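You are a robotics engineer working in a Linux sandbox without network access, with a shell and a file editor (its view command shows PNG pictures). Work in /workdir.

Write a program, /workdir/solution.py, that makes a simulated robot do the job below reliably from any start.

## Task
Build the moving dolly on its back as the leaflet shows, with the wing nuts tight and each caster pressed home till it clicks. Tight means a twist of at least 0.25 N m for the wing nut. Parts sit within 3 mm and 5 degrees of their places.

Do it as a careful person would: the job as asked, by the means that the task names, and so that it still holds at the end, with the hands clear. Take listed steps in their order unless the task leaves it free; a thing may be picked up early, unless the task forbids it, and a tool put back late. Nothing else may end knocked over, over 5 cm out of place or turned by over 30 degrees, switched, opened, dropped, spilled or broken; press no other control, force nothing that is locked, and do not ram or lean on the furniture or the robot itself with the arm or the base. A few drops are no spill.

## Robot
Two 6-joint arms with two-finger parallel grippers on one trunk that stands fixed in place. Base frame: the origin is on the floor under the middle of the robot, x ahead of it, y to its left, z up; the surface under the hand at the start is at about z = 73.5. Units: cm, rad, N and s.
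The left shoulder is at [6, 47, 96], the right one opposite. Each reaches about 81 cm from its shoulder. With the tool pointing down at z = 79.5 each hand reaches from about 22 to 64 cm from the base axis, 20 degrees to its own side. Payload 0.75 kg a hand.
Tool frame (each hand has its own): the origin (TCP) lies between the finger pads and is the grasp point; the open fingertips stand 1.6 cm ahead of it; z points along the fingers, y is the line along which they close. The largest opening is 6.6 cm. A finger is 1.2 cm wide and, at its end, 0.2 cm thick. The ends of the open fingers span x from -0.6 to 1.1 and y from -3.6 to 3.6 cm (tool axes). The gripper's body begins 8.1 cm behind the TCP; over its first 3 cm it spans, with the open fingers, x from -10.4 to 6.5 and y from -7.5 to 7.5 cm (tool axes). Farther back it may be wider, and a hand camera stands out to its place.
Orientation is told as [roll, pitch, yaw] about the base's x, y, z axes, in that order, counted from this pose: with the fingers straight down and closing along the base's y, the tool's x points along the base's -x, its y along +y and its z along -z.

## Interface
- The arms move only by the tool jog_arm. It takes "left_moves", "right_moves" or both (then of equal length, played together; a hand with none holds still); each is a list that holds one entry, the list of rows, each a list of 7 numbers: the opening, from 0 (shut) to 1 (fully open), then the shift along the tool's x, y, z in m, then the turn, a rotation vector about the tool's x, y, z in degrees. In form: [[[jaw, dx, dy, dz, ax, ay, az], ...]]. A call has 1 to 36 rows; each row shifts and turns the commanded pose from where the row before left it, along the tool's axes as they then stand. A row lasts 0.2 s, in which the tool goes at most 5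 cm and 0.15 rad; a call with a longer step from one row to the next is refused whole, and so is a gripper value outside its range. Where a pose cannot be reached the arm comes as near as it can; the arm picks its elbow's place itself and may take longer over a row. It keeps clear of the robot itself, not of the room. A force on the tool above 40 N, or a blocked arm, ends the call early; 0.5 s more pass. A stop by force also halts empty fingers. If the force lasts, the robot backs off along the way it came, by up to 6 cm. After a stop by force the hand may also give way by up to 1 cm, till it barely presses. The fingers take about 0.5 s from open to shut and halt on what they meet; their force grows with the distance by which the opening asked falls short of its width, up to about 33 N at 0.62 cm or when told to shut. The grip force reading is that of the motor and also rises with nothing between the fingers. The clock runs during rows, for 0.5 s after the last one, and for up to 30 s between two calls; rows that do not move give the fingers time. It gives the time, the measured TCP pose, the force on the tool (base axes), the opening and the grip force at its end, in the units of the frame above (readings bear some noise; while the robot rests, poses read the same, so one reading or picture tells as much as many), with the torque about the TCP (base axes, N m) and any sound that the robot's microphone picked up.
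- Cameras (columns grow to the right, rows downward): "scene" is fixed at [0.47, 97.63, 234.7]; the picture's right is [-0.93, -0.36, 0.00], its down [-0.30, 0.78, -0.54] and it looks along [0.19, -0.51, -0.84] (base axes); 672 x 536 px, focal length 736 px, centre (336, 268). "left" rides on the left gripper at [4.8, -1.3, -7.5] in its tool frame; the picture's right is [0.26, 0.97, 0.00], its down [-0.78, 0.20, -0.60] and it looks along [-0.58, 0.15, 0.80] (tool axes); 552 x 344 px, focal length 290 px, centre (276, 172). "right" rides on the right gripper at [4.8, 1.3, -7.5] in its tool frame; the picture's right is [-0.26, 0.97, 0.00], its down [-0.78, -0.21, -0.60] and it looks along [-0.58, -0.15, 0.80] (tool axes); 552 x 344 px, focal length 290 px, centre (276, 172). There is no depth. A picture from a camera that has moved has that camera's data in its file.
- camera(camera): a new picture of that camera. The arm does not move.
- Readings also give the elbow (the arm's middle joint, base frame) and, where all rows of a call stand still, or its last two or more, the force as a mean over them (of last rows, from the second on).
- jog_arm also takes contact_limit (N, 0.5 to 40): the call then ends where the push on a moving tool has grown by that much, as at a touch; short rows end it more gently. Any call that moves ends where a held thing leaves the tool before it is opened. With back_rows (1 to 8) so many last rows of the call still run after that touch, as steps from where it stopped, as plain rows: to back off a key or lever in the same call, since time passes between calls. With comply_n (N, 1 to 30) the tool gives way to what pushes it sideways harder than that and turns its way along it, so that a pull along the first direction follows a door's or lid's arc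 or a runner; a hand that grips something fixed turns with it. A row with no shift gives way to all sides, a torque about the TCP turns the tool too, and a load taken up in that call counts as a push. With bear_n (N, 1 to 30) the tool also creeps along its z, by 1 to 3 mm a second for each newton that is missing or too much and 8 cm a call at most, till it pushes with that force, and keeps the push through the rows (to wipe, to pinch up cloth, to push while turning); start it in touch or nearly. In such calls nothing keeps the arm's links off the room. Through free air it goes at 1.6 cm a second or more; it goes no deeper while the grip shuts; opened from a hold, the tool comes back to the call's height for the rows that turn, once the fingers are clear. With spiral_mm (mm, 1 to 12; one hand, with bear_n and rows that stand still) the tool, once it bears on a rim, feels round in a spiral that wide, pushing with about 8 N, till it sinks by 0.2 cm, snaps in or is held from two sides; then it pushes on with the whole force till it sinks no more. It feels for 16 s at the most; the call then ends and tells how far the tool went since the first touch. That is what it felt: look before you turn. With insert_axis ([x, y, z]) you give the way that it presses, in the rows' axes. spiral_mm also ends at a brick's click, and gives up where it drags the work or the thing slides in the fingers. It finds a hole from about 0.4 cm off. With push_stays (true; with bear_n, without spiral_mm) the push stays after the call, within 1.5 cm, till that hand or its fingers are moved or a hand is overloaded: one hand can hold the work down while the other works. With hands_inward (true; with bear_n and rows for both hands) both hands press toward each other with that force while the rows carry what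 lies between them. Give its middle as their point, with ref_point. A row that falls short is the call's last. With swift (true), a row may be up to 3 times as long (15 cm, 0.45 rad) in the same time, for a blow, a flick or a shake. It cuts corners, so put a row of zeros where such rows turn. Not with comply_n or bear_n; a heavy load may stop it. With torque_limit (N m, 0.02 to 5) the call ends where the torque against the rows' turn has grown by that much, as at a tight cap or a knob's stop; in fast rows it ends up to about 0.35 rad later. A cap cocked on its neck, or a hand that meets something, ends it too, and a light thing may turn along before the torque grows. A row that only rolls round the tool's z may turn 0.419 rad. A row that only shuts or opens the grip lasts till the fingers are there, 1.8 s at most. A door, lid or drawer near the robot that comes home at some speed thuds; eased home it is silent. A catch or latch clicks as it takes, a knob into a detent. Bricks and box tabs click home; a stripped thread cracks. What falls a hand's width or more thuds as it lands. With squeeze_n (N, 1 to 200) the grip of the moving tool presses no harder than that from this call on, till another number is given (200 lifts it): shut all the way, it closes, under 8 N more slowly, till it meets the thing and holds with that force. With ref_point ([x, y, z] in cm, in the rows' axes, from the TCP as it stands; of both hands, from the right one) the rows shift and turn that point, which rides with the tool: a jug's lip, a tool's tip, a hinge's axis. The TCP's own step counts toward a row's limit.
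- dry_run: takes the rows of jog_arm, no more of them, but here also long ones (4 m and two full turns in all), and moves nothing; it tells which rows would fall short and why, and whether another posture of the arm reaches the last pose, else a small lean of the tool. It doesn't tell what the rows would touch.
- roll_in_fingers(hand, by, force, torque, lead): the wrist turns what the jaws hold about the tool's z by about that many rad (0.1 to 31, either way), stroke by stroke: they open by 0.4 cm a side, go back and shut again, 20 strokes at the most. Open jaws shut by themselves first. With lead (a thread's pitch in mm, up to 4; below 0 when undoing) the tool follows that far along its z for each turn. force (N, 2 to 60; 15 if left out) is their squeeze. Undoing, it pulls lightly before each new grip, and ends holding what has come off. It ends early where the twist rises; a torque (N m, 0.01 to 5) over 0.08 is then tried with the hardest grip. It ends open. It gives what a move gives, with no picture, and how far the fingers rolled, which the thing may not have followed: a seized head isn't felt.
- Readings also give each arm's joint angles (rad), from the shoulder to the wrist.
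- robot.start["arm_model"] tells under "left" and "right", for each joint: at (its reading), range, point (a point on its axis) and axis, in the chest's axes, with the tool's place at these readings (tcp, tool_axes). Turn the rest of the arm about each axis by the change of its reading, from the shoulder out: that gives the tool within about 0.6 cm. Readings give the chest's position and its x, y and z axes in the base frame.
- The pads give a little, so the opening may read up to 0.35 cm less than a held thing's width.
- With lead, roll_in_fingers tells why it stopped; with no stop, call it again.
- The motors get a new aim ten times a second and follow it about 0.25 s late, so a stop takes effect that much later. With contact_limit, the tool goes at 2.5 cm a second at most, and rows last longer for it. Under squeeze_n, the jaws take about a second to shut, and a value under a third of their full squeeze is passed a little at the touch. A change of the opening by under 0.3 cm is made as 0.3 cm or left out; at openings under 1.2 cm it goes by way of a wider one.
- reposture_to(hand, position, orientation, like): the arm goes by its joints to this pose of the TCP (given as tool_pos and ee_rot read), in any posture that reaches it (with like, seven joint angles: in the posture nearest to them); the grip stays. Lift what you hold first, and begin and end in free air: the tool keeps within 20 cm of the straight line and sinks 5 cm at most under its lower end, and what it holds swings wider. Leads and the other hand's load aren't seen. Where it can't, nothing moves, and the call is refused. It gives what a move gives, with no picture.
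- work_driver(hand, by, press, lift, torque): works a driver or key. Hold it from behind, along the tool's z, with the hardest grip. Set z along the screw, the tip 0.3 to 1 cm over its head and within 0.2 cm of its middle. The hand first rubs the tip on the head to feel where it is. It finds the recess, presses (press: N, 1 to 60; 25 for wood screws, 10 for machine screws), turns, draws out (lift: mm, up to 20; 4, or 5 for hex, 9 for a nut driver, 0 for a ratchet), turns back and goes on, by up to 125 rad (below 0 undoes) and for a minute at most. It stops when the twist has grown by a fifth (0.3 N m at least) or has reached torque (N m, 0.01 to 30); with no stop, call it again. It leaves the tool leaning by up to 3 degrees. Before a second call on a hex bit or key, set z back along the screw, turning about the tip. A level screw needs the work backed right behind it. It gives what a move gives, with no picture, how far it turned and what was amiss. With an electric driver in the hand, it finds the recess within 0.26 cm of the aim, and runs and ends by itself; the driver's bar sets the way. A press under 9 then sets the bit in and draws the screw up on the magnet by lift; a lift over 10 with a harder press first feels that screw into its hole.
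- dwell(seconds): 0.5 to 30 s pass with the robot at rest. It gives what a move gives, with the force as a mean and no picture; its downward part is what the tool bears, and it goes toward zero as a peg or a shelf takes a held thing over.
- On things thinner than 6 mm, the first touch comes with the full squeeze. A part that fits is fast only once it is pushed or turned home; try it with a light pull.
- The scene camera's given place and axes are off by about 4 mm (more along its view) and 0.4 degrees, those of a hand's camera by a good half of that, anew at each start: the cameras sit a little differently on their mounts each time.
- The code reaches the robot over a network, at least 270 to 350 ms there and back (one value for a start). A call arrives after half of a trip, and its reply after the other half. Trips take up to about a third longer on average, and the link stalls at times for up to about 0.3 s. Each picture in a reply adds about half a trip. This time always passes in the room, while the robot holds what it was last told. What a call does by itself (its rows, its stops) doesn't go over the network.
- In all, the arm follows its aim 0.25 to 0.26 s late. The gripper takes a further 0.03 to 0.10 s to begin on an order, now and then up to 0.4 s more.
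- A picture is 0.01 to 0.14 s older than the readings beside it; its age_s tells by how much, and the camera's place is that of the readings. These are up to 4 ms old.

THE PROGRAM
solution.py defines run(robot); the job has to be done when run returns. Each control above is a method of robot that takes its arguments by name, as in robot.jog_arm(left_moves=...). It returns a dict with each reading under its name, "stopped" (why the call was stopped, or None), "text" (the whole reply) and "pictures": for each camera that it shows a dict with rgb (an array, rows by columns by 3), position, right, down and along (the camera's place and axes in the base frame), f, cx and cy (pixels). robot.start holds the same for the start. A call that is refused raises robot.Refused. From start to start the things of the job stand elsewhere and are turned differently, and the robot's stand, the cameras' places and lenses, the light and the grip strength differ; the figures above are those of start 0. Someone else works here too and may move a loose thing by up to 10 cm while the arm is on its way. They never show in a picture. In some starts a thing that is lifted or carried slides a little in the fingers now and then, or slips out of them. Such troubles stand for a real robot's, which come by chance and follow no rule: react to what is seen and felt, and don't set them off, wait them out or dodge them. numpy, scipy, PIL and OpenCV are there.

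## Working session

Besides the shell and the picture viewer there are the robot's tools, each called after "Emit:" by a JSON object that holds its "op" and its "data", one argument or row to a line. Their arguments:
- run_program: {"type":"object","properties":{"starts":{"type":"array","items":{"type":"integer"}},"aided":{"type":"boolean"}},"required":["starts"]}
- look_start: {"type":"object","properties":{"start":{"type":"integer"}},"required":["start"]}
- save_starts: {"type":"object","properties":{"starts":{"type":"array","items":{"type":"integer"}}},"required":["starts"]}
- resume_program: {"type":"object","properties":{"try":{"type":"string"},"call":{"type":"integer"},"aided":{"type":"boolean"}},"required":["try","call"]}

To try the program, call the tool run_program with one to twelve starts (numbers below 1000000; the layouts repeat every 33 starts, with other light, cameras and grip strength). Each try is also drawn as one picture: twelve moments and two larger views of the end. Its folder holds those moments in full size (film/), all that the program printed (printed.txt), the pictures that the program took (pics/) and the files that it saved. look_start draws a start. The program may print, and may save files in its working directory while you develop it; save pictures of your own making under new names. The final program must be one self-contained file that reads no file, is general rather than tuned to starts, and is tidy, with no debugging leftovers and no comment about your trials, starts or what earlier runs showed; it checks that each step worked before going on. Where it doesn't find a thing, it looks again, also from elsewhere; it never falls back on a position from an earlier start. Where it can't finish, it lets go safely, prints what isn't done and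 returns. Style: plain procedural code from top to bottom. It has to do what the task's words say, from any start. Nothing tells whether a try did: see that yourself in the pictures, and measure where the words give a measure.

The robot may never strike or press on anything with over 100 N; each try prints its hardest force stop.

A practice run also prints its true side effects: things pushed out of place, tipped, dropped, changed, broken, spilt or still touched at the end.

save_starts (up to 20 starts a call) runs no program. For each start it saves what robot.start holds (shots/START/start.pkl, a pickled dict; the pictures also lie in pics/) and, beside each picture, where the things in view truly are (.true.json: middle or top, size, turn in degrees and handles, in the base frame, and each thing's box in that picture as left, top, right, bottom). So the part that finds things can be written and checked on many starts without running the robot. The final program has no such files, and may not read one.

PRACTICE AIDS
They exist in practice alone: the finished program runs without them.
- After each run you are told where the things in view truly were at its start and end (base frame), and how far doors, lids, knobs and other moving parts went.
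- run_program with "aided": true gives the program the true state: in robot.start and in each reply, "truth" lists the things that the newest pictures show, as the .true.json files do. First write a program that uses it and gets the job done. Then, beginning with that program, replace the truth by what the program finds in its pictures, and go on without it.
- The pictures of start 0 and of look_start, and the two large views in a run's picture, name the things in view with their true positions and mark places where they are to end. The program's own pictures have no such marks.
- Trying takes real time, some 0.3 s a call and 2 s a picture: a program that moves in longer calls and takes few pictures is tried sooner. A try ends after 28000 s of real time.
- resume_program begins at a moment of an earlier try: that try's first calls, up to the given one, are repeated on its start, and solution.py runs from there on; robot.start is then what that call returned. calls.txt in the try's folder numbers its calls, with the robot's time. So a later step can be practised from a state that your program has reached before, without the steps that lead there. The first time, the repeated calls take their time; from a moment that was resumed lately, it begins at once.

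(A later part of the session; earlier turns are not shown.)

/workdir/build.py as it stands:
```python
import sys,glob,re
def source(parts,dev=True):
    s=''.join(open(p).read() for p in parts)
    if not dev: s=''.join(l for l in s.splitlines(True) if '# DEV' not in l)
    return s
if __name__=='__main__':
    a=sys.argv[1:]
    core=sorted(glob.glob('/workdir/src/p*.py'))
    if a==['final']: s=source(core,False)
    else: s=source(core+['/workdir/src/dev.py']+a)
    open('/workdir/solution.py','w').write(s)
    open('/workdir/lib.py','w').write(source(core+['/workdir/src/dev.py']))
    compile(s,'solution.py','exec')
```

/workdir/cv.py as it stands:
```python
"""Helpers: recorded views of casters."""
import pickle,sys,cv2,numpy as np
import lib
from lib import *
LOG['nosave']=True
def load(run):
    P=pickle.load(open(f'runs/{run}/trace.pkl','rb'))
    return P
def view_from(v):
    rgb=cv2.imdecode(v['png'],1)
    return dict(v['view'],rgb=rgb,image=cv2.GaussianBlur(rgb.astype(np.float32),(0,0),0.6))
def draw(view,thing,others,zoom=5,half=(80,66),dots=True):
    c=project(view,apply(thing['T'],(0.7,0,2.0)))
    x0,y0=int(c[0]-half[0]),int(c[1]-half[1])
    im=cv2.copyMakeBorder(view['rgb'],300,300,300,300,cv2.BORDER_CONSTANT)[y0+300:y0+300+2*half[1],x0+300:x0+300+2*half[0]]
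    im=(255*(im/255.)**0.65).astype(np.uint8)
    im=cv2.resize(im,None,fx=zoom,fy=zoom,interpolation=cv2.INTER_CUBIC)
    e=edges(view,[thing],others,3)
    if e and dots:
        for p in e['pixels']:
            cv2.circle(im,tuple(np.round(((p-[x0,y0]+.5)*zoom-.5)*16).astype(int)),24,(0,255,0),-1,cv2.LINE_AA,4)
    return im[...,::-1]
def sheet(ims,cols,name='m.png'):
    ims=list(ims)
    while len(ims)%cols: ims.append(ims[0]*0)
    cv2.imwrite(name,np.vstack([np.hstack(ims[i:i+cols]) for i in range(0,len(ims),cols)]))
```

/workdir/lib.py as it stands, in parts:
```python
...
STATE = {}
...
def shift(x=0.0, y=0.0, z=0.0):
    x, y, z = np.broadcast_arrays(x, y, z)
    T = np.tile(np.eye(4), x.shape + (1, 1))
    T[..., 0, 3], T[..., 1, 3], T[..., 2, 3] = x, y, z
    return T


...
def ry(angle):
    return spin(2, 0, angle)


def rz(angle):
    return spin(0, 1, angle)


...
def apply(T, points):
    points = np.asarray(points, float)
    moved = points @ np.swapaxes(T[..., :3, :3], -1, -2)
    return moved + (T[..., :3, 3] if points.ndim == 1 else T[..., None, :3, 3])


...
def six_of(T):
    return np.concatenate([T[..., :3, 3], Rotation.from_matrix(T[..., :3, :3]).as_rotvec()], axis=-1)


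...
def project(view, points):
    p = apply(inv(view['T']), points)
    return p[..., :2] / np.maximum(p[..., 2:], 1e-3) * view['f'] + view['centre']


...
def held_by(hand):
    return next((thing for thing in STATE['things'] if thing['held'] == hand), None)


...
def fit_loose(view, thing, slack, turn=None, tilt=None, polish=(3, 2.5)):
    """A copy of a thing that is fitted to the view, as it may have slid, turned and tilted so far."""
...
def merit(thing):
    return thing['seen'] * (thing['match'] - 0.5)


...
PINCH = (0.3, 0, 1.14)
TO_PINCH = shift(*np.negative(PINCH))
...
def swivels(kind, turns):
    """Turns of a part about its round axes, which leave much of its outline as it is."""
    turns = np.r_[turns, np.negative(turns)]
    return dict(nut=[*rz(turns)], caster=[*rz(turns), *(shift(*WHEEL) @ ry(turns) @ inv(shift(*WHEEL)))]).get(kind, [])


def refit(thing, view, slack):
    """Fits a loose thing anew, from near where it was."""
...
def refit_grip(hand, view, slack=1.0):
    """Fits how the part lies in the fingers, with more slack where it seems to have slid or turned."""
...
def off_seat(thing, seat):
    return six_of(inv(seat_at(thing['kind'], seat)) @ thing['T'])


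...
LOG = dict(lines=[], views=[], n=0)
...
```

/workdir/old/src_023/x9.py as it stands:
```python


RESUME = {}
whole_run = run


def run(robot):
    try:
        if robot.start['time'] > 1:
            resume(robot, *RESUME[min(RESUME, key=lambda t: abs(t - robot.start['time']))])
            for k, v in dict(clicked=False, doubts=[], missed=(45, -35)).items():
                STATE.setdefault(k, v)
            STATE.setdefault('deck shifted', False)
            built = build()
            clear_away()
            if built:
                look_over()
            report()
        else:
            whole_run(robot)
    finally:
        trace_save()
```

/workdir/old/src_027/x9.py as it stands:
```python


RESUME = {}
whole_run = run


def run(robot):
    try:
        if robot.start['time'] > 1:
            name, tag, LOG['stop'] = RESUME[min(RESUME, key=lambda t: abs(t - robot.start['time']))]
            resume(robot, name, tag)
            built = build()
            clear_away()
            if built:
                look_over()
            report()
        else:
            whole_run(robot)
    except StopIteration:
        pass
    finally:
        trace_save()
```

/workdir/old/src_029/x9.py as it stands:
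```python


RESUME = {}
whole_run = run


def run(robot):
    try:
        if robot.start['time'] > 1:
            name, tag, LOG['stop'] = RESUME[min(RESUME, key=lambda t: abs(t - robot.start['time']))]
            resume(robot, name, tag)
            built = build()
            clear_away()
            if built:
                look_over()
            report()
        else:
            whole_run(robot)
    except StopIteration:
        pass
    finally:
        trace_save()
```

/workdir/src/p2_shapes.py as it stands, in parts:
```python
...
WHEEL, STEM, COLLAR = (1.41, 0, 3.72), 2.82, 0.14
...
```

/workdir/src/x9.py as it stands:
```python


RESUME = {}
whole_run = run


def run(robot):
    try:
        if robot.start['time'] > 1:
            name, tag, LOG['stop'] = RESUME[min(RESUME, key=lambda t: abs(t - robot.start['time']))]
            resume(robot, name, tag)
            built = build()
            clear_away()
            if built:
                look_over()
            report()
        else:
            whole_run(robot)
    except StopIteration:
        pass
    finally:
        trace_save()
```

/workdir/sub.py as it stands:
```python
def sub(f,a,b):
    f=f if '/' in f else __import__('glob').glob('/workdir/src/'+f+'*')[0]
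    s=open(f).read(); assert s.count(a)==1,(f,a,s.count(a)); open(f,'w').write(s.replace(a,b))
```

```bash
cd /workdir && cat > t_grip.py <<'EOF'
from cv import *
for run in sys.argv[1:]:
    P=load(run); STATE.update(pickle.loads(P['states']['done11'])); grip=None; prev=None
    for v in P['views']:
        if not(v['used'] and v['used'][0]['kind']=='caster' and v['tag'] in('refit','grip')): continue
        view=view_from(v); old=v['used'][0]; hand=view['camera']
        STATE['things']=[dict(t) for t in v['things']]
        t=[x for x in STATE['things'] if x['name'] is old['name']][0]
        if v['tag']=='refit':
            t['T']=old['T']@shift(z=-0.12); refit(t,view,0.2); change=inv(old['T'])@t['T']; grip=None; print(); continue
        if grip is None: t['grip']=t['grip']@change; first=t['grip']
        else: t['grip']=grip
        LOG['lines'].clear()
        ok=refit_grip(hand,view,1.0 if grip is None else 0.5); grip=t['grip']
        og=inv(view['tool'])@old['T']
        print(run,v['n'],ok,LOG['lines'][0].split()[-1],'n',LOG['lines'][1].split()[1],'old %.2f'%old['match'],'tip new-old',(apply(inv(og)@grip,(0,0,-2.82))-[0,0,-2.87]).round(2),'tip since pick',(apply(inv(first)@grip,(0,0,-2.82))-[0,0,-2.82]).round(2),'turn',six_of(inv(first)@grip)[3:].round(3).tolist())
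EOF
python3 t_grip.py 029_start66 029_start85 029_start57 | cat -s
```

```text
029_start66 154 True 0.94/133 n 1 old 0.78 tip new-old [ 0.07 -0.03 -0.1 ] tip since pick [-0.09 -0.01 -0.04] turn [0.002, 0.006, -0.004]
029_start66 155 True 0.98/113 n 1 old 0.84 tip new-old [ 0.09  0.   -0.1 ] tip since pick [-0.08 -0.04 -0.04] turn [-0.001, 0.005, -0.001]

029_start66 242 True 0.92/100 n 1 old 0.87 tip new-old [ 0.03 -0.04 -0.13] tip since pick [-0.   -0.07 -0.03] turn [-0.004, 0.0, -0.004]
029_start66 243 True 0.97/112 n 11 old 0.78 tip new-old [-0.37  0.04 -0.08] tip since pick [-0.45 -0.06 -0.11] turn [-0.002, 0.07, -0.006]
029_start66 245 True 0.96/113 n 1 old 0.79 tip new-old [-0.38  0.04 -0.09] tip since pick [-0.46 -0.07 -0.12] turn [-0.001, 0.071, -0.008]
029_start66 247 True 0.95/124 n 1 old 0.77 tip new-old [ 0.13 -0.01 -0.19] tip since pick [-0.6  -0.16 -0.  ] turn [-0.017, 0.09, -0.01]
029_start66 249 True 0.93/113 n 11 old 0.80 tip new-old [-0.13  0.   -0.1 ] tip since pick [-0.92 -0.18  0.19] turn [-0.023, 0.144, -0.011]
029_start66 251 True 0.94/115 n 1 old 0.81 tip new-old [-0.12  0.   -0.1 ] tip since pick [-0.92 -0.18  0.2 ] turn [-0.023, 0.143, -0.01]
029_start66 253 True 0.91/122 n 1 old 0.85 tip new-old [-0.   -0.02 -0.12] tip since pick [-0.93 -0.18  0.2 ] turn [-0.024, 0.145, -0.011]

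029_start66 263 True 0.90/70 n 1 old 0.78 tip new-old [ 0.17  0.05 -0.14] tip since pick [-0.04 -0.06  0.1 ] turn [-0.005, 0.002, 0.001]
029_start66 264 True 0.90/84 n 11 old 0.85 tip new-old [ 0.51 -0.03 -0.18] tip since pick [ 0.41 -0.32 -0.71] turn [-0.053, -0.035, -0.016]
029_start66 266 True 0.89/85 n 1 old 0.80 tip new-old [ 0.53 -0.03 -0.19] tip since pick [ 0.42 -0.31 -0.73] turn [-0.052, -0.037, -0.015]
029_start66 268 True 0.89/99 n 1 old 0.85 tip new-old [ 0.55 -0.02 -0.19] tip since pick [ 0.46 -0.21 -0.74] turn [-0.035, -0.042, -0.011]

029_start66 275 True 0.95/115 n 1 old 0.77 tip new-old [ 0.11 -0.05  0.01] tip since pick [ 0.01 -0.    0.02] turn [0.006, 0.002, -0.003]
029_start66 276 True 0.98/76 n 11 old 0.74 tip new-old [ 0.1   0.04 -0.06] tip since pick [-0.62 -0.45  0.33] turn [-0.044, 0.119, 0.041]

029_start66 281 True 0.90/89 n 1 old 0.78 tip new-old [ 0.22 -0.04 -0.06] tip since pick [-0.11  0.01 -0.04] turn [0.003, 0.01, -0.0]
029_start66 282 True 0.95/110 n 1 old 0.79 tip new-old [ 0.24 -0.09 -0.07] tip since pick [-0.14  0.02 -0.04] turn [0.004, 0.012, -0.007]

029_start66 289 True 0.80/94 n 1 old 0.79 tip new-old [-0.06  0.02 -0.13] tip since pick [ 0.04 -0.03  0.01] turn [-0.007, -0.004, -0.003]
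029_start66 290 True 0.78/112 n 1 old 0.80 tip new-old [ 0.24  0.08 -0.12] tip since pick [0.05 0.07 0.05] turn [0.005, -0.003, -0.008]
029_start66 292 True 0.81/113 n 1 old 0.77 tip new-old [ 0.39  0.11 -0.15] tip since pick [0.02 0.05 0.06] turn [0.002, 0.001, -0.008]
029_start66 294 True 0.79/116 n 1 old 0.76 tip new-old [ 0.42  0.11 -0.15] tip since pick [0.02 0.04 0.06] turn [0.002, 0.002, -0.009]
029_start66 296 False 0.40/122 n 11 old 0.73 tip new-old [0.72 2.97 0.21] tip since pick [0.02 0.04 0.06] turn [0.002, 0.002, -0.009]
029_start66 298 False 0.40/112 n 11 old 0.72 tip new-old [0.95 2.96 0.21] tip since pick [0.02 0.04 0.06] turn [0.002, 0.002, -0.009]

029_start66 304 True 0.90/75 n 1 old 0.91 tip new-old [ 0.09 -0.01 -0.15] tip since pick [-0.08 -0.03  0.09] turn [-0.001, 0.01, -0.002]
029_start66 305 True 0.87/113 n 1 old 0.78 tip new-old [ 0.18 -0.12 -0.15] tip since pick [-0.03 -0.06  0.12] turn [-0.007, 0.003, -0.003]
029_start66 307 True 0.90/116 n 1 old 0.77 tip new-old [ 0.21 -0.12 -0.14] tip since pick [-0.02 -0.05  0.12] turn [-0.006, 0.001, -0.004]
029_start66 309 True 0.85/123 n 1 old 0.82 tip new-old [ 0.13 -0.1  -0.13] tip since pick [-0.08  0.03  0.13] turn [0.005, 0.01, -0.006]

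029_start66 316 True 0.98/121 n 1 old 0.85 tip new-old [ 0.09  0.03 -0.1 ] tip since pick [ 0.1  -0.02  0.05] turn [0.005, -0.009, -0.002]
029_start66 317 True 0.94/136 n 1 old 0.85 tip new-old [ 0.14 -0.04 -0.11] tip since pick [ 0.27 -0.43  0.03] turn [-0.046, -0.033, 0.032]

029_start66 322 True 0.94/107 n 1 old 0.89 tip new-old [ 0.1   0.02 -0.16] tip since pick [ 0.05 -0.01 -0.11] turn [0.005, -0.013, -0.0]
029_start66 323 True 0.98/115 n 1 old 0.89 tip new-old [ 0.16 -0.09 -0.15] tip since pick [ 0.06 -0.   -0.12] turn [0.006, -0.015, -0.001]
029_start66 325 True 0.97/116 n 1 old 0.88 tip new-old [ 0.17 -0.09 -0.15] tip since pick [ 0.06  0.01 -0.12] turn [0.008, -0.015, -0.001]
029_start66 327 True 0.92/124 n 1 old 0.90 tip new-old [ 0.09 -0.02 -0.13] tip since pick [ 0.07  0.28 -0.11] turn [0.045, -0.014, -0.018]

029_start85 254 True 0.87/113 n 1 old 0.82 tip new-old [ 0.15 -0.11 -0.07] tip since pick [ 0.05 -0.1  -0.  ] turn [-0.006, -0.009, 0.004]
029_start85 255 True 0.82/113 n 1 old 0.72 tip new-old [-1.15 -0.02  0.22] tip since pick [ 0.04 -0.08 -0.04] turn [-0.002, -0.007, 0.003]
029_start85 257 True 0.83/114 n 1 old 0.73 tip new-old [-1.14 -0.05  0.21] tip since pick [ 0.01 -0.1  -0.04] turn [-0.005, -0.003, 0.005]
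029_start85 259 True 0.62/86 n 11 old 0.62 tip new-old [-1.4   0.22  0.37] tip since pick [-0.16 -0.65  0.39] turn [-0.116, 0.036, -0.01]
029_start85 261 True 0.83/87 n 11 old 0.79 tip new-old [-3.49  0.08  1.9 ] tip since pick [-1.41 -0.96  0.82] turn [-0.157, 0.219, -0.013]
029_start85 263 True 0.89/85 n 1 old 0.83 tip new-old [-0.98  0.14  0.18] tip since pick [-1.39 -1.02  0.8 ] turn [-0.163, 0.213, -0.01]
029_start85 265 True 0.88/87 n 1 old 0.81 tip new-old [-0.94  0.07  0.21] tip since pick [-1.34 -1.07  0.83] turn [-0.172, 0.206, -0.012]
029_start85 267 True 0.93/97 n 11 old 0.73 tip new-old [-1.35 -0.02  0.33] tip since pick [-1.71 -1.95  1.67] turn [-0.354, 0.27, -0.047]
029_start85 269 True 0.89/95 n 1 old 0.84 tip new-old [-0.06  0.17 -0.06] tip since pick [-1.69 -1.92  1.65] turn [-0.35, 0.267, -0.047]
029_start85 271 True 0.92/92 n 1 old 0.77 tip new-old [-0.06  0.18 -0.06] tip since pick [-1.7  -1.95  1.66] turn [-0.354, 0.269, -0.046]
029_start85 273 True 0.92/110 n 1 old 0.78 tip new-old [-0.02 -0.04 -0.12] tip since pick [-1.66 -2.29  1.81] turn [-0.395, 0.27, -0.026]

029_start85 280 True 0.90/91 n 11 old 0.81 tip new-old [ 0.97 -0.03 -0.28] tip since pick [-0.53  0.08 -0.01] turn [0.004, 0.083, -0.078]
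029_start85 281 True 0.81/100 n 1 old 0.72 tip new-old [ 0.52 -0.02 -0.19] tip since pick [-0.58  0.09 -0.01] turn [0.004, 0.089, -0.078]
029_start85 283 True 0.81/107 n 1 old 0.72 tip new-old [ 0.26 -0.01 -0.18] tip since pick [-0.59  0.1  -0.  ] turn [0.006, 0.091, -0.079]
029_start85 285 True 0.83/109 n 1 old 0.73 tip new-old [ 0.29  0.01 -0.17] tip since pick [-0.59  0.11 -0.01] turn [0.007, 0.092, -0.08]
029_start85 287 True 0.86/113 n 1 old 0.76 tip new-old [ 0.29 -0.03 -0.15] tip since pick [-0.57  0.15 -0.02] turn [0.014, 0.089, -0.08]

029_start85 294 True 0.92/109 n 1 old 0.80 tip new-old [ 0.01 -0.02 -0.12] tip since pick [-0.02 -0.03 -0.03] turn [0.001, -0.001, 0.004]
029_start85 295 True 0.91/139 n 1 old 0.74 tip new-old [ 0.03 -0.09 -0.11] tip since pick [-0.02  0.01 -0.03] turn [0.005, -0.001, 0.002]

029_start85 300 True 0.91/121 n 11 old 0.82 tip new-old [ 0.08  0.04 -0.09] tip since pick [-0.69 -0.1   0.14] turn [0.006, 0.099, 0.049]
029_start85 301 True 0.85/171 n 1 old 0.77 tip new-old [ 0.11 -0.04 -0.09] tip since pick [-0.7  -0.04  0.13] turn [0.014, 0.099, 0.044]

029_start85 306 True 0.87/108 n 11 old 0.85 tip new-old [ 0.17 -0.02 -0.17] tip since pick [-0.42  0.14  0.19] turn [0.005, 0.065, -0.083]
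029_start85 307 True 0.93/117 n 1 old 0.85 tip new-old [ 0.13 -0.03 -0.14] tip since pick [-0.44  0.13  0.21] turn [0.002, 0.068, -0.086]
029_start85 309 True 0.93/121 n 1 old 0.88 tip new-old [ 0.13 -0.03 -0.14] tip since pick [-0.44  0.14  0.21] turn [0.002, 0.068, -0.087]
029_start85 311 True 0.87/125 n 1 old 0.89 tip new-old [ 0.14 -0.07 -0.14] tip since pick [-0.47  0.22  0.23] turn [0.014, 0.073, -0.087]

029_start85 318 True 0.81/42 n 1 old 0.75 tip new-old [ 0.14 -0.14  0.06] tip since pick [-0.09  0.01  0.11] turn [0.017, 0.028, 0.01]
029_start85 319 True 0.90/43 n 1 old 0.87 tip new-old [ 0.14 -0.16  0.07] tip since pick [-0.09 -0.01  0.1 ] turn [0.015, 0.028, 0.013]

029_start85 324 True 0.79/74 n 11 old 0.71 tip new-old [-0.38  0.   -0.03] tip since pick [-0.52  0.11  0.14] turn [-0.001, 0.082, -0.1]
029_start85 325 True 0.96/119 n 1 old 0.83 tip new-old [-0.28  0.02 -0.05] tip since pick [-0.52  0.05  0.15] turn [-0.015, 0.081, -0.072]
029_start85 327 True 0.98/119 n 1 old 0.85 tip new-old [-0.26  0.03 -0.04] tip since pick [-0.52  0.05  0.16] turn [-0.015, 0.081, -0.067]
029_start85 329 True 0.89/121 n 1 old 0.87 tip new-old [-0.13  0.   -0.08] tip since pick [-0.53  0.04  0.16] turn [-0.017, 0.083, -0.065]

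029_start57 278 True 0.97/106 n 11 old 0.86 tip new-old [ 0.01 -0.   -0.08] tip since pick [-0.5   0.15  0.07] turn [0.001, 0.075, -0.101]
029_start57 279 True 0.92/119 n 1 old 0.75 tip new-old [ 0.04  0.02 -0.08] tip since pick [-0.51  0.08  0.08] turn [-0.011, 0.076, -0.104]
029_start57 281 True 0.89/119 n 1 old 0.75 tip new-old [ 0.04  0.02 -0.08] tip since pick [-0.51  0.08  0.08] turn [-0.011, 0.075, -0.104]
029_start57 283 True 0.92/124 n 11 old 0.72 tip new-old [ 0.04 -0.19 -0.06] tip since pick [-1.21 -0.37  0.68] turn [-0.062, 0.184, -0.048]
029_start57 285 True 0.90/110 n 1 old 0.77 tip new-old [ 0.06 -0.09 -0.07] tip since pick [-1.21 -0.34  0.68] turn [-0.058, 0.185, -0.044]
029_start57 287 True 0.86/116 n 1 old 0.79 tip new-old [ 0.07 -0.01 -0.09] tip since pick [-1.21 -0.33  0.67] turn [-0.054, 0.184, -0.042]
029_start57 289 True 0.84/118 n 1 old 0.75 tip new-old [ 0.09 -0.02 -0.09] tip since pick [-1.21 -0.34  0.67] turn [-0.055, 0.185, -0.042]
029_start57 291 True 0.87/120 n 11 old 0.80 tip new-old [ 0.09  0.01 -0.09] tip since pick [-1.66  1.45  1.47] turn [0.277, 0.264, 0.028]
029_start57 293 True 0.93/121 n 11 old 0.83 tip new-old [ 0.05 -0.08 -0.07] tip since pick [-1.56  0.87  1.26] turn [0.21, 0.246, 0.026]

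029_start57 298 True 0.97/109 n 11 old 0.85 tip new-old [ 0.02  0.   -0.08] tip since pick [-0.48  0.21  0.1 ] turn [0.01, 0.073, -0.097]
029_start57 299 True 0.91/119 n 1 old 0.75 tip new-old [-0.    0.02 -0.07] tip since pick [-0.49  0.15  0.11] turn [-0.002, 0.074, -0.099]
029_start57 301 True 0.91/119 n 1 old 0.77 tip new-old [ 0.01  0.03 -0.08] tip since pick [-0.49  0.14  0.11] turn [-0.004, 0.073, -0.101]
029_start57 303 True 0.89/126 n 11 old 0.73 tip new-old [ 0.17  0.12 -0.11] tip since pick [-0.23  0.53  0.18] turn [0.052, 0.036, -0.066]

029_start57 319 True 0.83/88 n 11 old 0.76 tip new-old [-0.09  0.06 -0.1 ] tip since pick [-0.49  0.32  0.15] turn [0.023, 0.079, -0.099]
029_start57 320 True 0.82/78 n 1 old 0.77 tip new-old [-0.1   0.08 -0.09] tip since pick [-0.5   0.31  0.15] turn [0.021, 0.081, -0.103]
029_start57 322 True 0.85/80 n 1 old 0.78 tip new-old [ 0.14  0.   -0.12] tip since pick [-0.51  0.32  0.16] turn [0.022, 0.083, -0.104]
029_start57 324 True 0.83/80 n 1 old 0.77 tip new-old [ 0.12  0.01 -0.11] tip since pick [-0.52  0.33  0.16] turn [0.023, 0.085, -0.105]
029_start57 326 True 0.74/99 n 11 old 0.69 tip new-old [-0.38 -0.02 -0.01] tip since pick [-0.36  0.43  0.11] turn [0.042, 0.06, -0.1]

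029_start57 333 True 0.95/120 n 1 old 0.86 tip new-old [ 0.08  0.   -0.1 ] tip since pick [ 0.03 -0.    0.05] turn [0.001, 0.002, 0.004]
029_start57 334 True 0.84/150 n 1 old 0.71 tip new-old [ 0.06  0.04 -0.1 ] tip since pick [-0.    0.02  0.05] turn [0.004, 0.006, -0.001]

029_start57 339 True 0.95/84 n 1 old 0.95 tip new-old [ 0.18 -0.02 -0.16] tip since pick [ 0.05 -0.02 -0.03] turn [0.003, -0.008, 0.002]
029_start57 340 True 0.96/114 n 1 old 0.85 tip new-old [ 0.21 -0.06 -0.16] tip since pick [ 0.11 -0.02 -0.02] turn [0.002, -0.017, 0.001]
029_start57 342 True 0.96/115 n 1 old 0.87 tip new-old [ 0.21 -0.09 -0.16] tip since pick [ 0.12 -0.02 -0.02] turn [0.001, -0.018, 0.001]
029_start57 344 True 0.91/123 n 1 old 0.92 tip new-old [ 0.13 -0.04 -0.14] tip since pick [0.14 0.2  0.01] turn [0.033, -0.022, -0.005]

029_start57 355 True 0.92/124 n 1 old 0.79 tip new-old [ 0.08 -0.07 -0.08] tip since pick [-0.64  0.02  0.09] turn [0.003, 0.089, -0.001]
029_start57 356 True 0.91/129 n 1 old 0.82 tip new-old [ 0.1  -0.01 -0.09] tip since pick [-0.67  0.06  0.1 ] turn [0.007, 0.095, -0.002]

029_start57 363 True 0.91/100 n 1 old 0.86 tip new-old [ 0.1   0.02 -0.15] tip since pick [-0.08 -0.02 -0.06] turn [-0.001, 0.013, -0.001]
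029_start57 364 True 0.86/100 n 11 old 0.83 tip new-old [ 0.24  0.01 -0.16] tip since pick [ 0.15 -0.   -0.19] turn [0.002, -0.02, -0.006]
029_start57 366 True 0.88/108 n 1 old 0.82 tip new-old [ 0.23  0.   -0.15] tip since pick [ 0.15 -0.   -0.19] turn [0.002, -0.021, -0.007]
029_start57 368 True 0.83/119 n 1 old 0.79 tip new-old [ 0.22 -0.02 -0.14] tip since pick [ 0.12  0.02 -0.19] turn [0.006, -0.017, -0.008]
```

```bash
cd /workdir && cat > e3.py <<'EOF'
from sub import sub
sub('p8','''    thing, trials = held_by(hand), []
    for scale, T in [(slack, np.eye(4))] + [(1, T) for T in swivels(thing['kind'], (0.2, 0.45))] + [(2, np.eye(4)), (4, np.eye(4))]:
        trial = dict(thing, T=view['tool'] @ thing['grip'] @ T)
''','''    thing, trials = held_by(hand), []
    grip, turns = thing['grip'], (0.15, 0.3, 0.45, 0.6, 0.75) if thing['kind'] == 'nut' else (0.1, 0.25, 0.45)
    turned = [grip @ T for T in swivels(thing['kind'], turns)] + list(shift(*PINCH) @ ry(np.array([0.2, -0.2, 0.45, -0.45])) @ TO_PINCH @ grip)
    for scale, T in [(slack, grip)] + [(1, T) for T in turned] + [(2, grip), (4, grip)]:
        trial = dict(thing, T=view['tool'] @ T)
''')
sub('p8','''        if trials[0]['match'] > 0.76:
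            break
    best = max(trials, key=merit)
''','''        if trials[0]['match'] > 0.82:
            break
    best = max(trials, key=lambda t: merit(t) + 0.03 * t['seen'] * (t is trials[0]))
''')
sub('p7',"rz(turn) @ shift(-0.25, 0, 0.85) @ ry(t), 1.66,","rz(turn) @ shift(-0.25, 0, 0.98) @ ry(t), 1.64,")
sub('p8','''        if height < low:
            break
''','''        if height < low or np.hypot(*off_seat(thing, seat)[:2]) > 0.75:
            break
''')
EOF
python3 e3.py && python3 build.py src/x9.py && python3 t_grip.py 029_start66 029_start85 029_start57 | awk '$6>1' | cut -c1-170; grep -n -B8 -A12 "^FORGET caster" runs/029_start57/trace.txt | grep -v "^.*   r" | cut -c1-170 | head -90
```

```text
029_start66 243 True 0.96/112 n 19 old 0.78 tip new-old [-0.36  0.03 -0.08] tip since pick [-0.44 -0.07 -0.11] turn [-0.002, 0.068, -0.006]
029_start66 249 True 0.95/112 n 19 old 0.80 tip new-old [-0.07 -0.   -0.12] tip since pick [-0.87 -0.18  0.17] turn [-0.021, 0.135, -0.003]
029_start66 264 True 0.90/83 n 19 old 0.85 tip new-old [ 0.49 -0.03 -0.17] tip since pick [ 0.39 -0.32 -0.7 ] turn [-0.053, -0.032, -0.016]
029_start66 276 True 0.98/76 n 19 old 0.74 tip new-old [ 0.1   0.04 -0.07] tip since pick [-0.63 -0.45  0.32] turn [-0.044, 0.119, 0.041]
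029_start66 289 True 0.80/94 n 19 old 0.79 tip new-old [-0.06  0.02 -0.13] tip since pick [ 0.03 -0.03  0.01] turn [-0.007, -0.004, -0.003]
029_start66 290 True 0.78/112 n 19 old 0.80 tip new-old [ 0.25  0.09 -0.12] tip since pick [0.06 0.07 0.05] turn [0.005, -0.005, -0.008]
029_start66 292 True 0.85/112 n 19 old 0.77 tip new-old [ 0.31  0.1  -0.14] tip since pick [-0.05  0.04  0.07] turn [0.001, 0.013, -0.008]
029_start66 296 False 0.60/130 n 19 old 0.73 tip new-old [0.64 2.97 0.22] tip since pick [-0.06  0.04  0.08] turn [0.001, 0.014, -0.008]
029_start66 298 True 0.61/118 n 19 old 0.72 tip new-old [ 0.75 -0.03 -0.22] tip since pick [ 0.17 -2.84  0.94] turn [-0.443, 0.02, 0.131]
029_start85 259 True 0.80/81 n 19 old 0.62 tip new-old [-1.26 -0.31  0.29] tip since pick [-0.01 -1.18  0.41] turn [-0.177, -0.001, 0.006]
029_start85 267 True 0.91/98 n 19 old 0.73 tip new-old [-1.32 -0.02  0.3 ] tip since pick [-1.68 -1.96  1.64] turn [-0.356, 0.265, -0.046]
029_start85 280 True 0.90/91 n 19 old 0.81 tip new-old [ 0.97 -0.03 -0.28] tip since pick [-0.53  0.08 -0.01] turn [0.004, 0.083, -0.078]
029_start85 281 True 0.82/100 n 19 old 0.72 tip new-old [ 0.52 -0.02 -0.19] tip since pick [-0.58  0.09 -0.01] turn [0.004, 0.089, -0.079]
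029_start85 283 True 0.81/107 n 19 old 0.72 tip new-old [ 0.26 -0.01 -0.18] tip since pick [-0.59  0.1  -0.  ] turn [0.006, 0.091, -0.078]
029_start85 300 True 0.91/121 n 19 old 0.82 tip new-old [ 0.08  0.04 -0.09] tip since pick [-0.69 -0.1   0.14] turn [0.006, 0.099, 0.049]
029_start85 306 True 0.87/108 n 19 old 0.85 tip new-old [ 0.17 -0.02 -0.17] tip since pick [-0.42  0.14  0.19] turn [0.005, 0.065, -0.083]
029_start85 324 True 0.79/74 n 19 old 0.71 tip new-old [-0.38  0.   -0.03] tip since pick [-0.52  0.11  0.14] turn [-0.001, 0.082, -0.1]
029_start57 278 True 0.97/106 n 19 old 0.86 tip new-old [ 0.02 -0.   -0.08] tip since pick [-0.49  0.15  0.07] turn [0.002, 0.073, -0.1]
029_start57 283 True 0.90/124 n 19 old 0.72 tip new-old [ 0.04 -0.19 -0.06] tip since pick [-1.21 -0.37  0.68] turn [-0.062, 0.184, -0.048]
029_start57 291 True 0.88/122 n 19 old 0.80 tip new-old [ 0.14  0.06 -0.1 ] tip since pick [-1.62  1.5   1.46] turn [0.281, 0.257, 0.003]
029_start57 293 True 0.94/121 n 19 old 0.83 tip new-old [ 0.05 -0.09 -0.07] tip since pick [-1.57  0.87  1.26] turn [0.214, 0.247, 0.049]
029_start57 298 True 0.97/109 n 19 old 0.85 tip new-old [ 0.02 -0.   -0.08] tip since pick [-0.48  0.21  0.1 ] turn [0.009, 0.073, -0.098]
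029_start57 303 True 0.89/126 n 19 old 0.73 tip new-old [ 0.17  0.12 -0.11] tip since pick [-0.23  0.53  0.18] turn [0.052, 0.036, -0.065]
029_start57 319 True 0.83/88 n 19 old 0.76 tip new-old [-0.09  0.05 -0.1 ] tip since pick [-0.48  0.32  0.15] turn [0.023, 0.078, -0.1]
029_start57 320 True 0.82/78 n 19 old 0.77 tip new-old [-0.1   0.08 -0.09] tip since pick [-0.5   0.31  0.15] turn [0.021, 0.08, -0.103]
029_start57 326 True 0.75/97 n 19 old 0.69 tip new-old [-0.43 -0.05  0.03] tip since pick [-0.42  0.41  0.15] turn [0.036, 0.067, -0.103]
029_start57 364 True 0.88/100 n 19 old 0.83 tip new-old [ 0.23  0.02 -0.16] tip since pick [ 0.14  0.01 -0.19] turn [0.004, -0.018, -0.006]
2109-inspect [-0.017, -0.05, 0.094, 0.003, -0.001, -0.008] 0.71/156 astray 0.12
2110-inspect [-0.021, 0.488, 0.2, 0.071, -0.003, 0.006] 0.79/161 astray 0.73
2111-view 306 inspect caster 0.79/161
2112-STATE done12 call 926
2113-PLAN caster [ 44.07 -37.06  75.71] right cost 8.5 width 5.0 roll 0.00 lean 57 own 100 None
2114-travel right 89.7 0.02 36
2116-refit caster [ 44.15 -37.03  75.66] by 0.10 share 0.99 match 0.60 seen 147 doubt 0.07 lean 99
2117:FORGET caster [ 44.07 -37.06  75.71]
2118-refit stand [ 37.68 -43.25  73.56] by 0.47 share 0.61 match 0.62 seen 86 doubt 0.26 lean 0
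2119-view 307 take_in 
2120-tumbled
2121-rejected caster [ 31.61 -22.78  76.27] score 0.98 match 0.00 seen 0 doubt inf lean 22
2122-MISHAPS 1
2123-travel right 88.8 0.15 9
2125-refit stand [ 37.27 -42.89  73.58] by 0.55 share 0.72 match 0.90 seen 127 doubt 0.06 lean 0
2126-refit caster [ 48.88 -53.71  75.54] by 0.20 share 0.78 match 0.87 seen 120 doubt 0.26 lean 96
2127-view 308 take_in 
2128-tumbled
2129-rejected caster [ 44.2  -36.83  75.56] score 0.76 match 0.62 seen 161 doubt 0.13 lean 95
--
2133-refit caster [ 48.77 -53.74  75.48] by 0.12 share 0.67 match 0.92 seen 84 doubt 0.28 lean 96
2134-view 309 take_in 
2135-found caster [ 44.2  -37.13  75.56] score 0.83 match 0.83 seen 168 doubt 0.10 lean 99
2136-rejected caster [ 17.1  -20.07  75.5 ] score 0.56 match 0.56 seen 45 doubt 0.34 lean 92
2137-PLAN caster [ 44.2  -37.13  75.56] right cost 9.3 width 5.0 roll 0.00 lean 56 own 99 None
2138-travel right 93.1 0.13 12
2140-refit caster [ 43.98 -36.94  75.68] by 0.31 share 0.99 match 0.57 seen 148 doubt 0.08 lean 99
2141:FORGET caster [ 44.2  -37.13  75.56]
2142-refit stand [ 37.66 -43.26  73.59] by 0.55 share 0.61 match 0.64 seen 84 doubt 0.24 lean 0
2143-view 310 take_in 
2144-tumbled
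2145-rejected caster [ 43.58 -36.59  75.73] score 0.97 match 0.57 seen 144 doubt 0.07 lean 97
2146-MISHAPS 2
2147-travel right 91.6 0.08 10
2149-refit stand [ 37.27 -42.9   73.58] by 0.54 share 0.77 match 0.91 seen 140 doubt 0.06 lean 0
2150-refit caster [ 48.95 -53.79  75.48] by 0.19 share 0.81 match 0.90 seen 127 doubt 0.26 lean 96
2151-view 311 take_in 
2152-tumbled
2153-found caster [ 44.11 -36.66  76.47] score 0.82 match 0.77 seen 176 doubt 0.11 lean 103
2154-rejected caster [ 14.72 -38.09  75.5 ] score 0.49 match 0.62 seen 25 doubt 0.62 lean 92
2155-PLAN caster [ 44.11 -36.66  76.47] right cost 9.0 width 5.0 roll 0.00 lean 51 own 103 None
2156-travel right 89.5 1.17 8
2158-refit caster [ 43.66 -36.43  76.3 ] by 0.53 share 1.00 match 0.42 seen 138 doubt 0.12 lean 106
2159:FORGET caster [ 44.11 -36.66  76.47]
2160-refit stand [ 37.29 -43.05  73.59] by 0.18 share 0.66 match 0.85 seen 116 doubt 0.11 lean 0
2161-view 312 take_in 
2162-tumbled
2163-rejected caster [ 44.   -36.99  75.7 ] score 1.06 match 0.63 seen 150 doubt 0.07 lean 99
2164-MISHAPS 3
2165-travel right 95.1 1.12 13
2167-refit stand [ 37.3  -42.94  73.56] by 0.12 share 0.83 match 0.92 seen 154 doubt 0.07 lean 0
2168-refit caster [ 49.01 -53.83  75.46] by 0.07 share 0.87 match 0.86 seen 133 doubt 0.25 lean 96
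2169-view 313 take_in 
2170-tumbled
2171-found caster [ 44.15 -37.01  75.95] score 0.88 match 0.81 seen 175 doubt 0.10 lean 101
2172-PLAN caster [ 44.15 -37.01  75.95] right cost 10.5 width 5.0 roll 0.13 lean 49 own 101 None
2173-travel right 92.9 0.4 8
2175-refit caster [ 43.95 -36.75  75.86] by 0.33 share 1.00 match 0.51 seen 148 doubt 0.09 lean 100
2176:FORGET caster [ 44.15 -37.01  75.95]
2177-refit stand [ 37.3  -43.08  73.57] by 0.15 share 0.66 match 0.74 seen 118 doubt 0.10 lean 1
2178-view 314 take_in 
2179-tumbled
2180-rejected caster [ 36.94 -28.03  76.3 ] score 1.03 match 0.00 seen 0 doubt inf lean 20
2181-MISHAPS 4
2182-travel right 90.7 0.4 7
2184-refit stand [ 37.29 -42.86  73.6 ] by 0.24 share 0.85 match 0.91 seen 162 doubt 0.05 lean 0
2185-refit caster [ 48.96 -53.76  75.49] by 0.09 share 0.87 match 0.93 seen 129 doubt 0.22 lean 96
2186-view 315 take_in 
2187-tumbled
2188-found caster [ 44.18 -37.1   75.79] score 1.03 match 0.77 seen 171 doubt 0.07 lean 100
```

```bash
cd /workdir && cat > t_fg.py <<'EOF'
from cv import *
P=load('029_start57'); STATE.update(pickle.loads(P['states']['done12'])); V={v['n']:v for v in P['views']}
c=[t for t in V[309]['things'] if False]
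c=min(V[310-1+2]['things']+V[306]['things'],key=lambda t:np.linalg.norm(t['T'][:3,3]-[44.07,-37.06,75.7])+100*(t['kind']!='caster'))
ims=[]
for n in (307,310,312,314):
    view=view_from(V[n]); STATE['things']=[dict(t) for t in V[n]['things']]
    t=fit_loose(view,dict(c,T=c['T']@shift(z=-0.12)),0.6); d=STATE['drawn']
    print(n,t['T'][:3,3],t['match'],t['seen'])
    im=(255*(view['rgb']/255.)**0.65).astype(np.uint8); p=project(view,apply(t['T'],WHEEL)).astype(int); x0,y0=p[0]-85,max(p[1]-70,0)
    im=cv2.resize(im[y0:y0+150,x0:x0+170],None,fx=4.5,fy=4.5,interpolation=cv2.INTER_CUBIC)
    for q,g in zip(d['pixels'],d['good']): cv2.circle(im,tuple(np.round(((q-[x0,y0]+.5)*4.5-.5)*16).astype(int)),24,(0,255,0) if g else (255,0,255),-1,cv2.LINE_AA,4)
    ims.append(im[...,::-1])
sheet(ims,2)
EOF
python3 t_fg.py
```

```text
307 [ 44.28 -37.34  75.65] 0.6287030941408821 151.9
310 [ 44.28 -37.34  75.68] 0.6104193971166448 152.6
312 [ 44.21 -37.33  75.63] 0.6897972116603296 157.79999999999998
314 [ 44.26 -37.33  75.62] 0.6794182737907051 158.14999999999998
```

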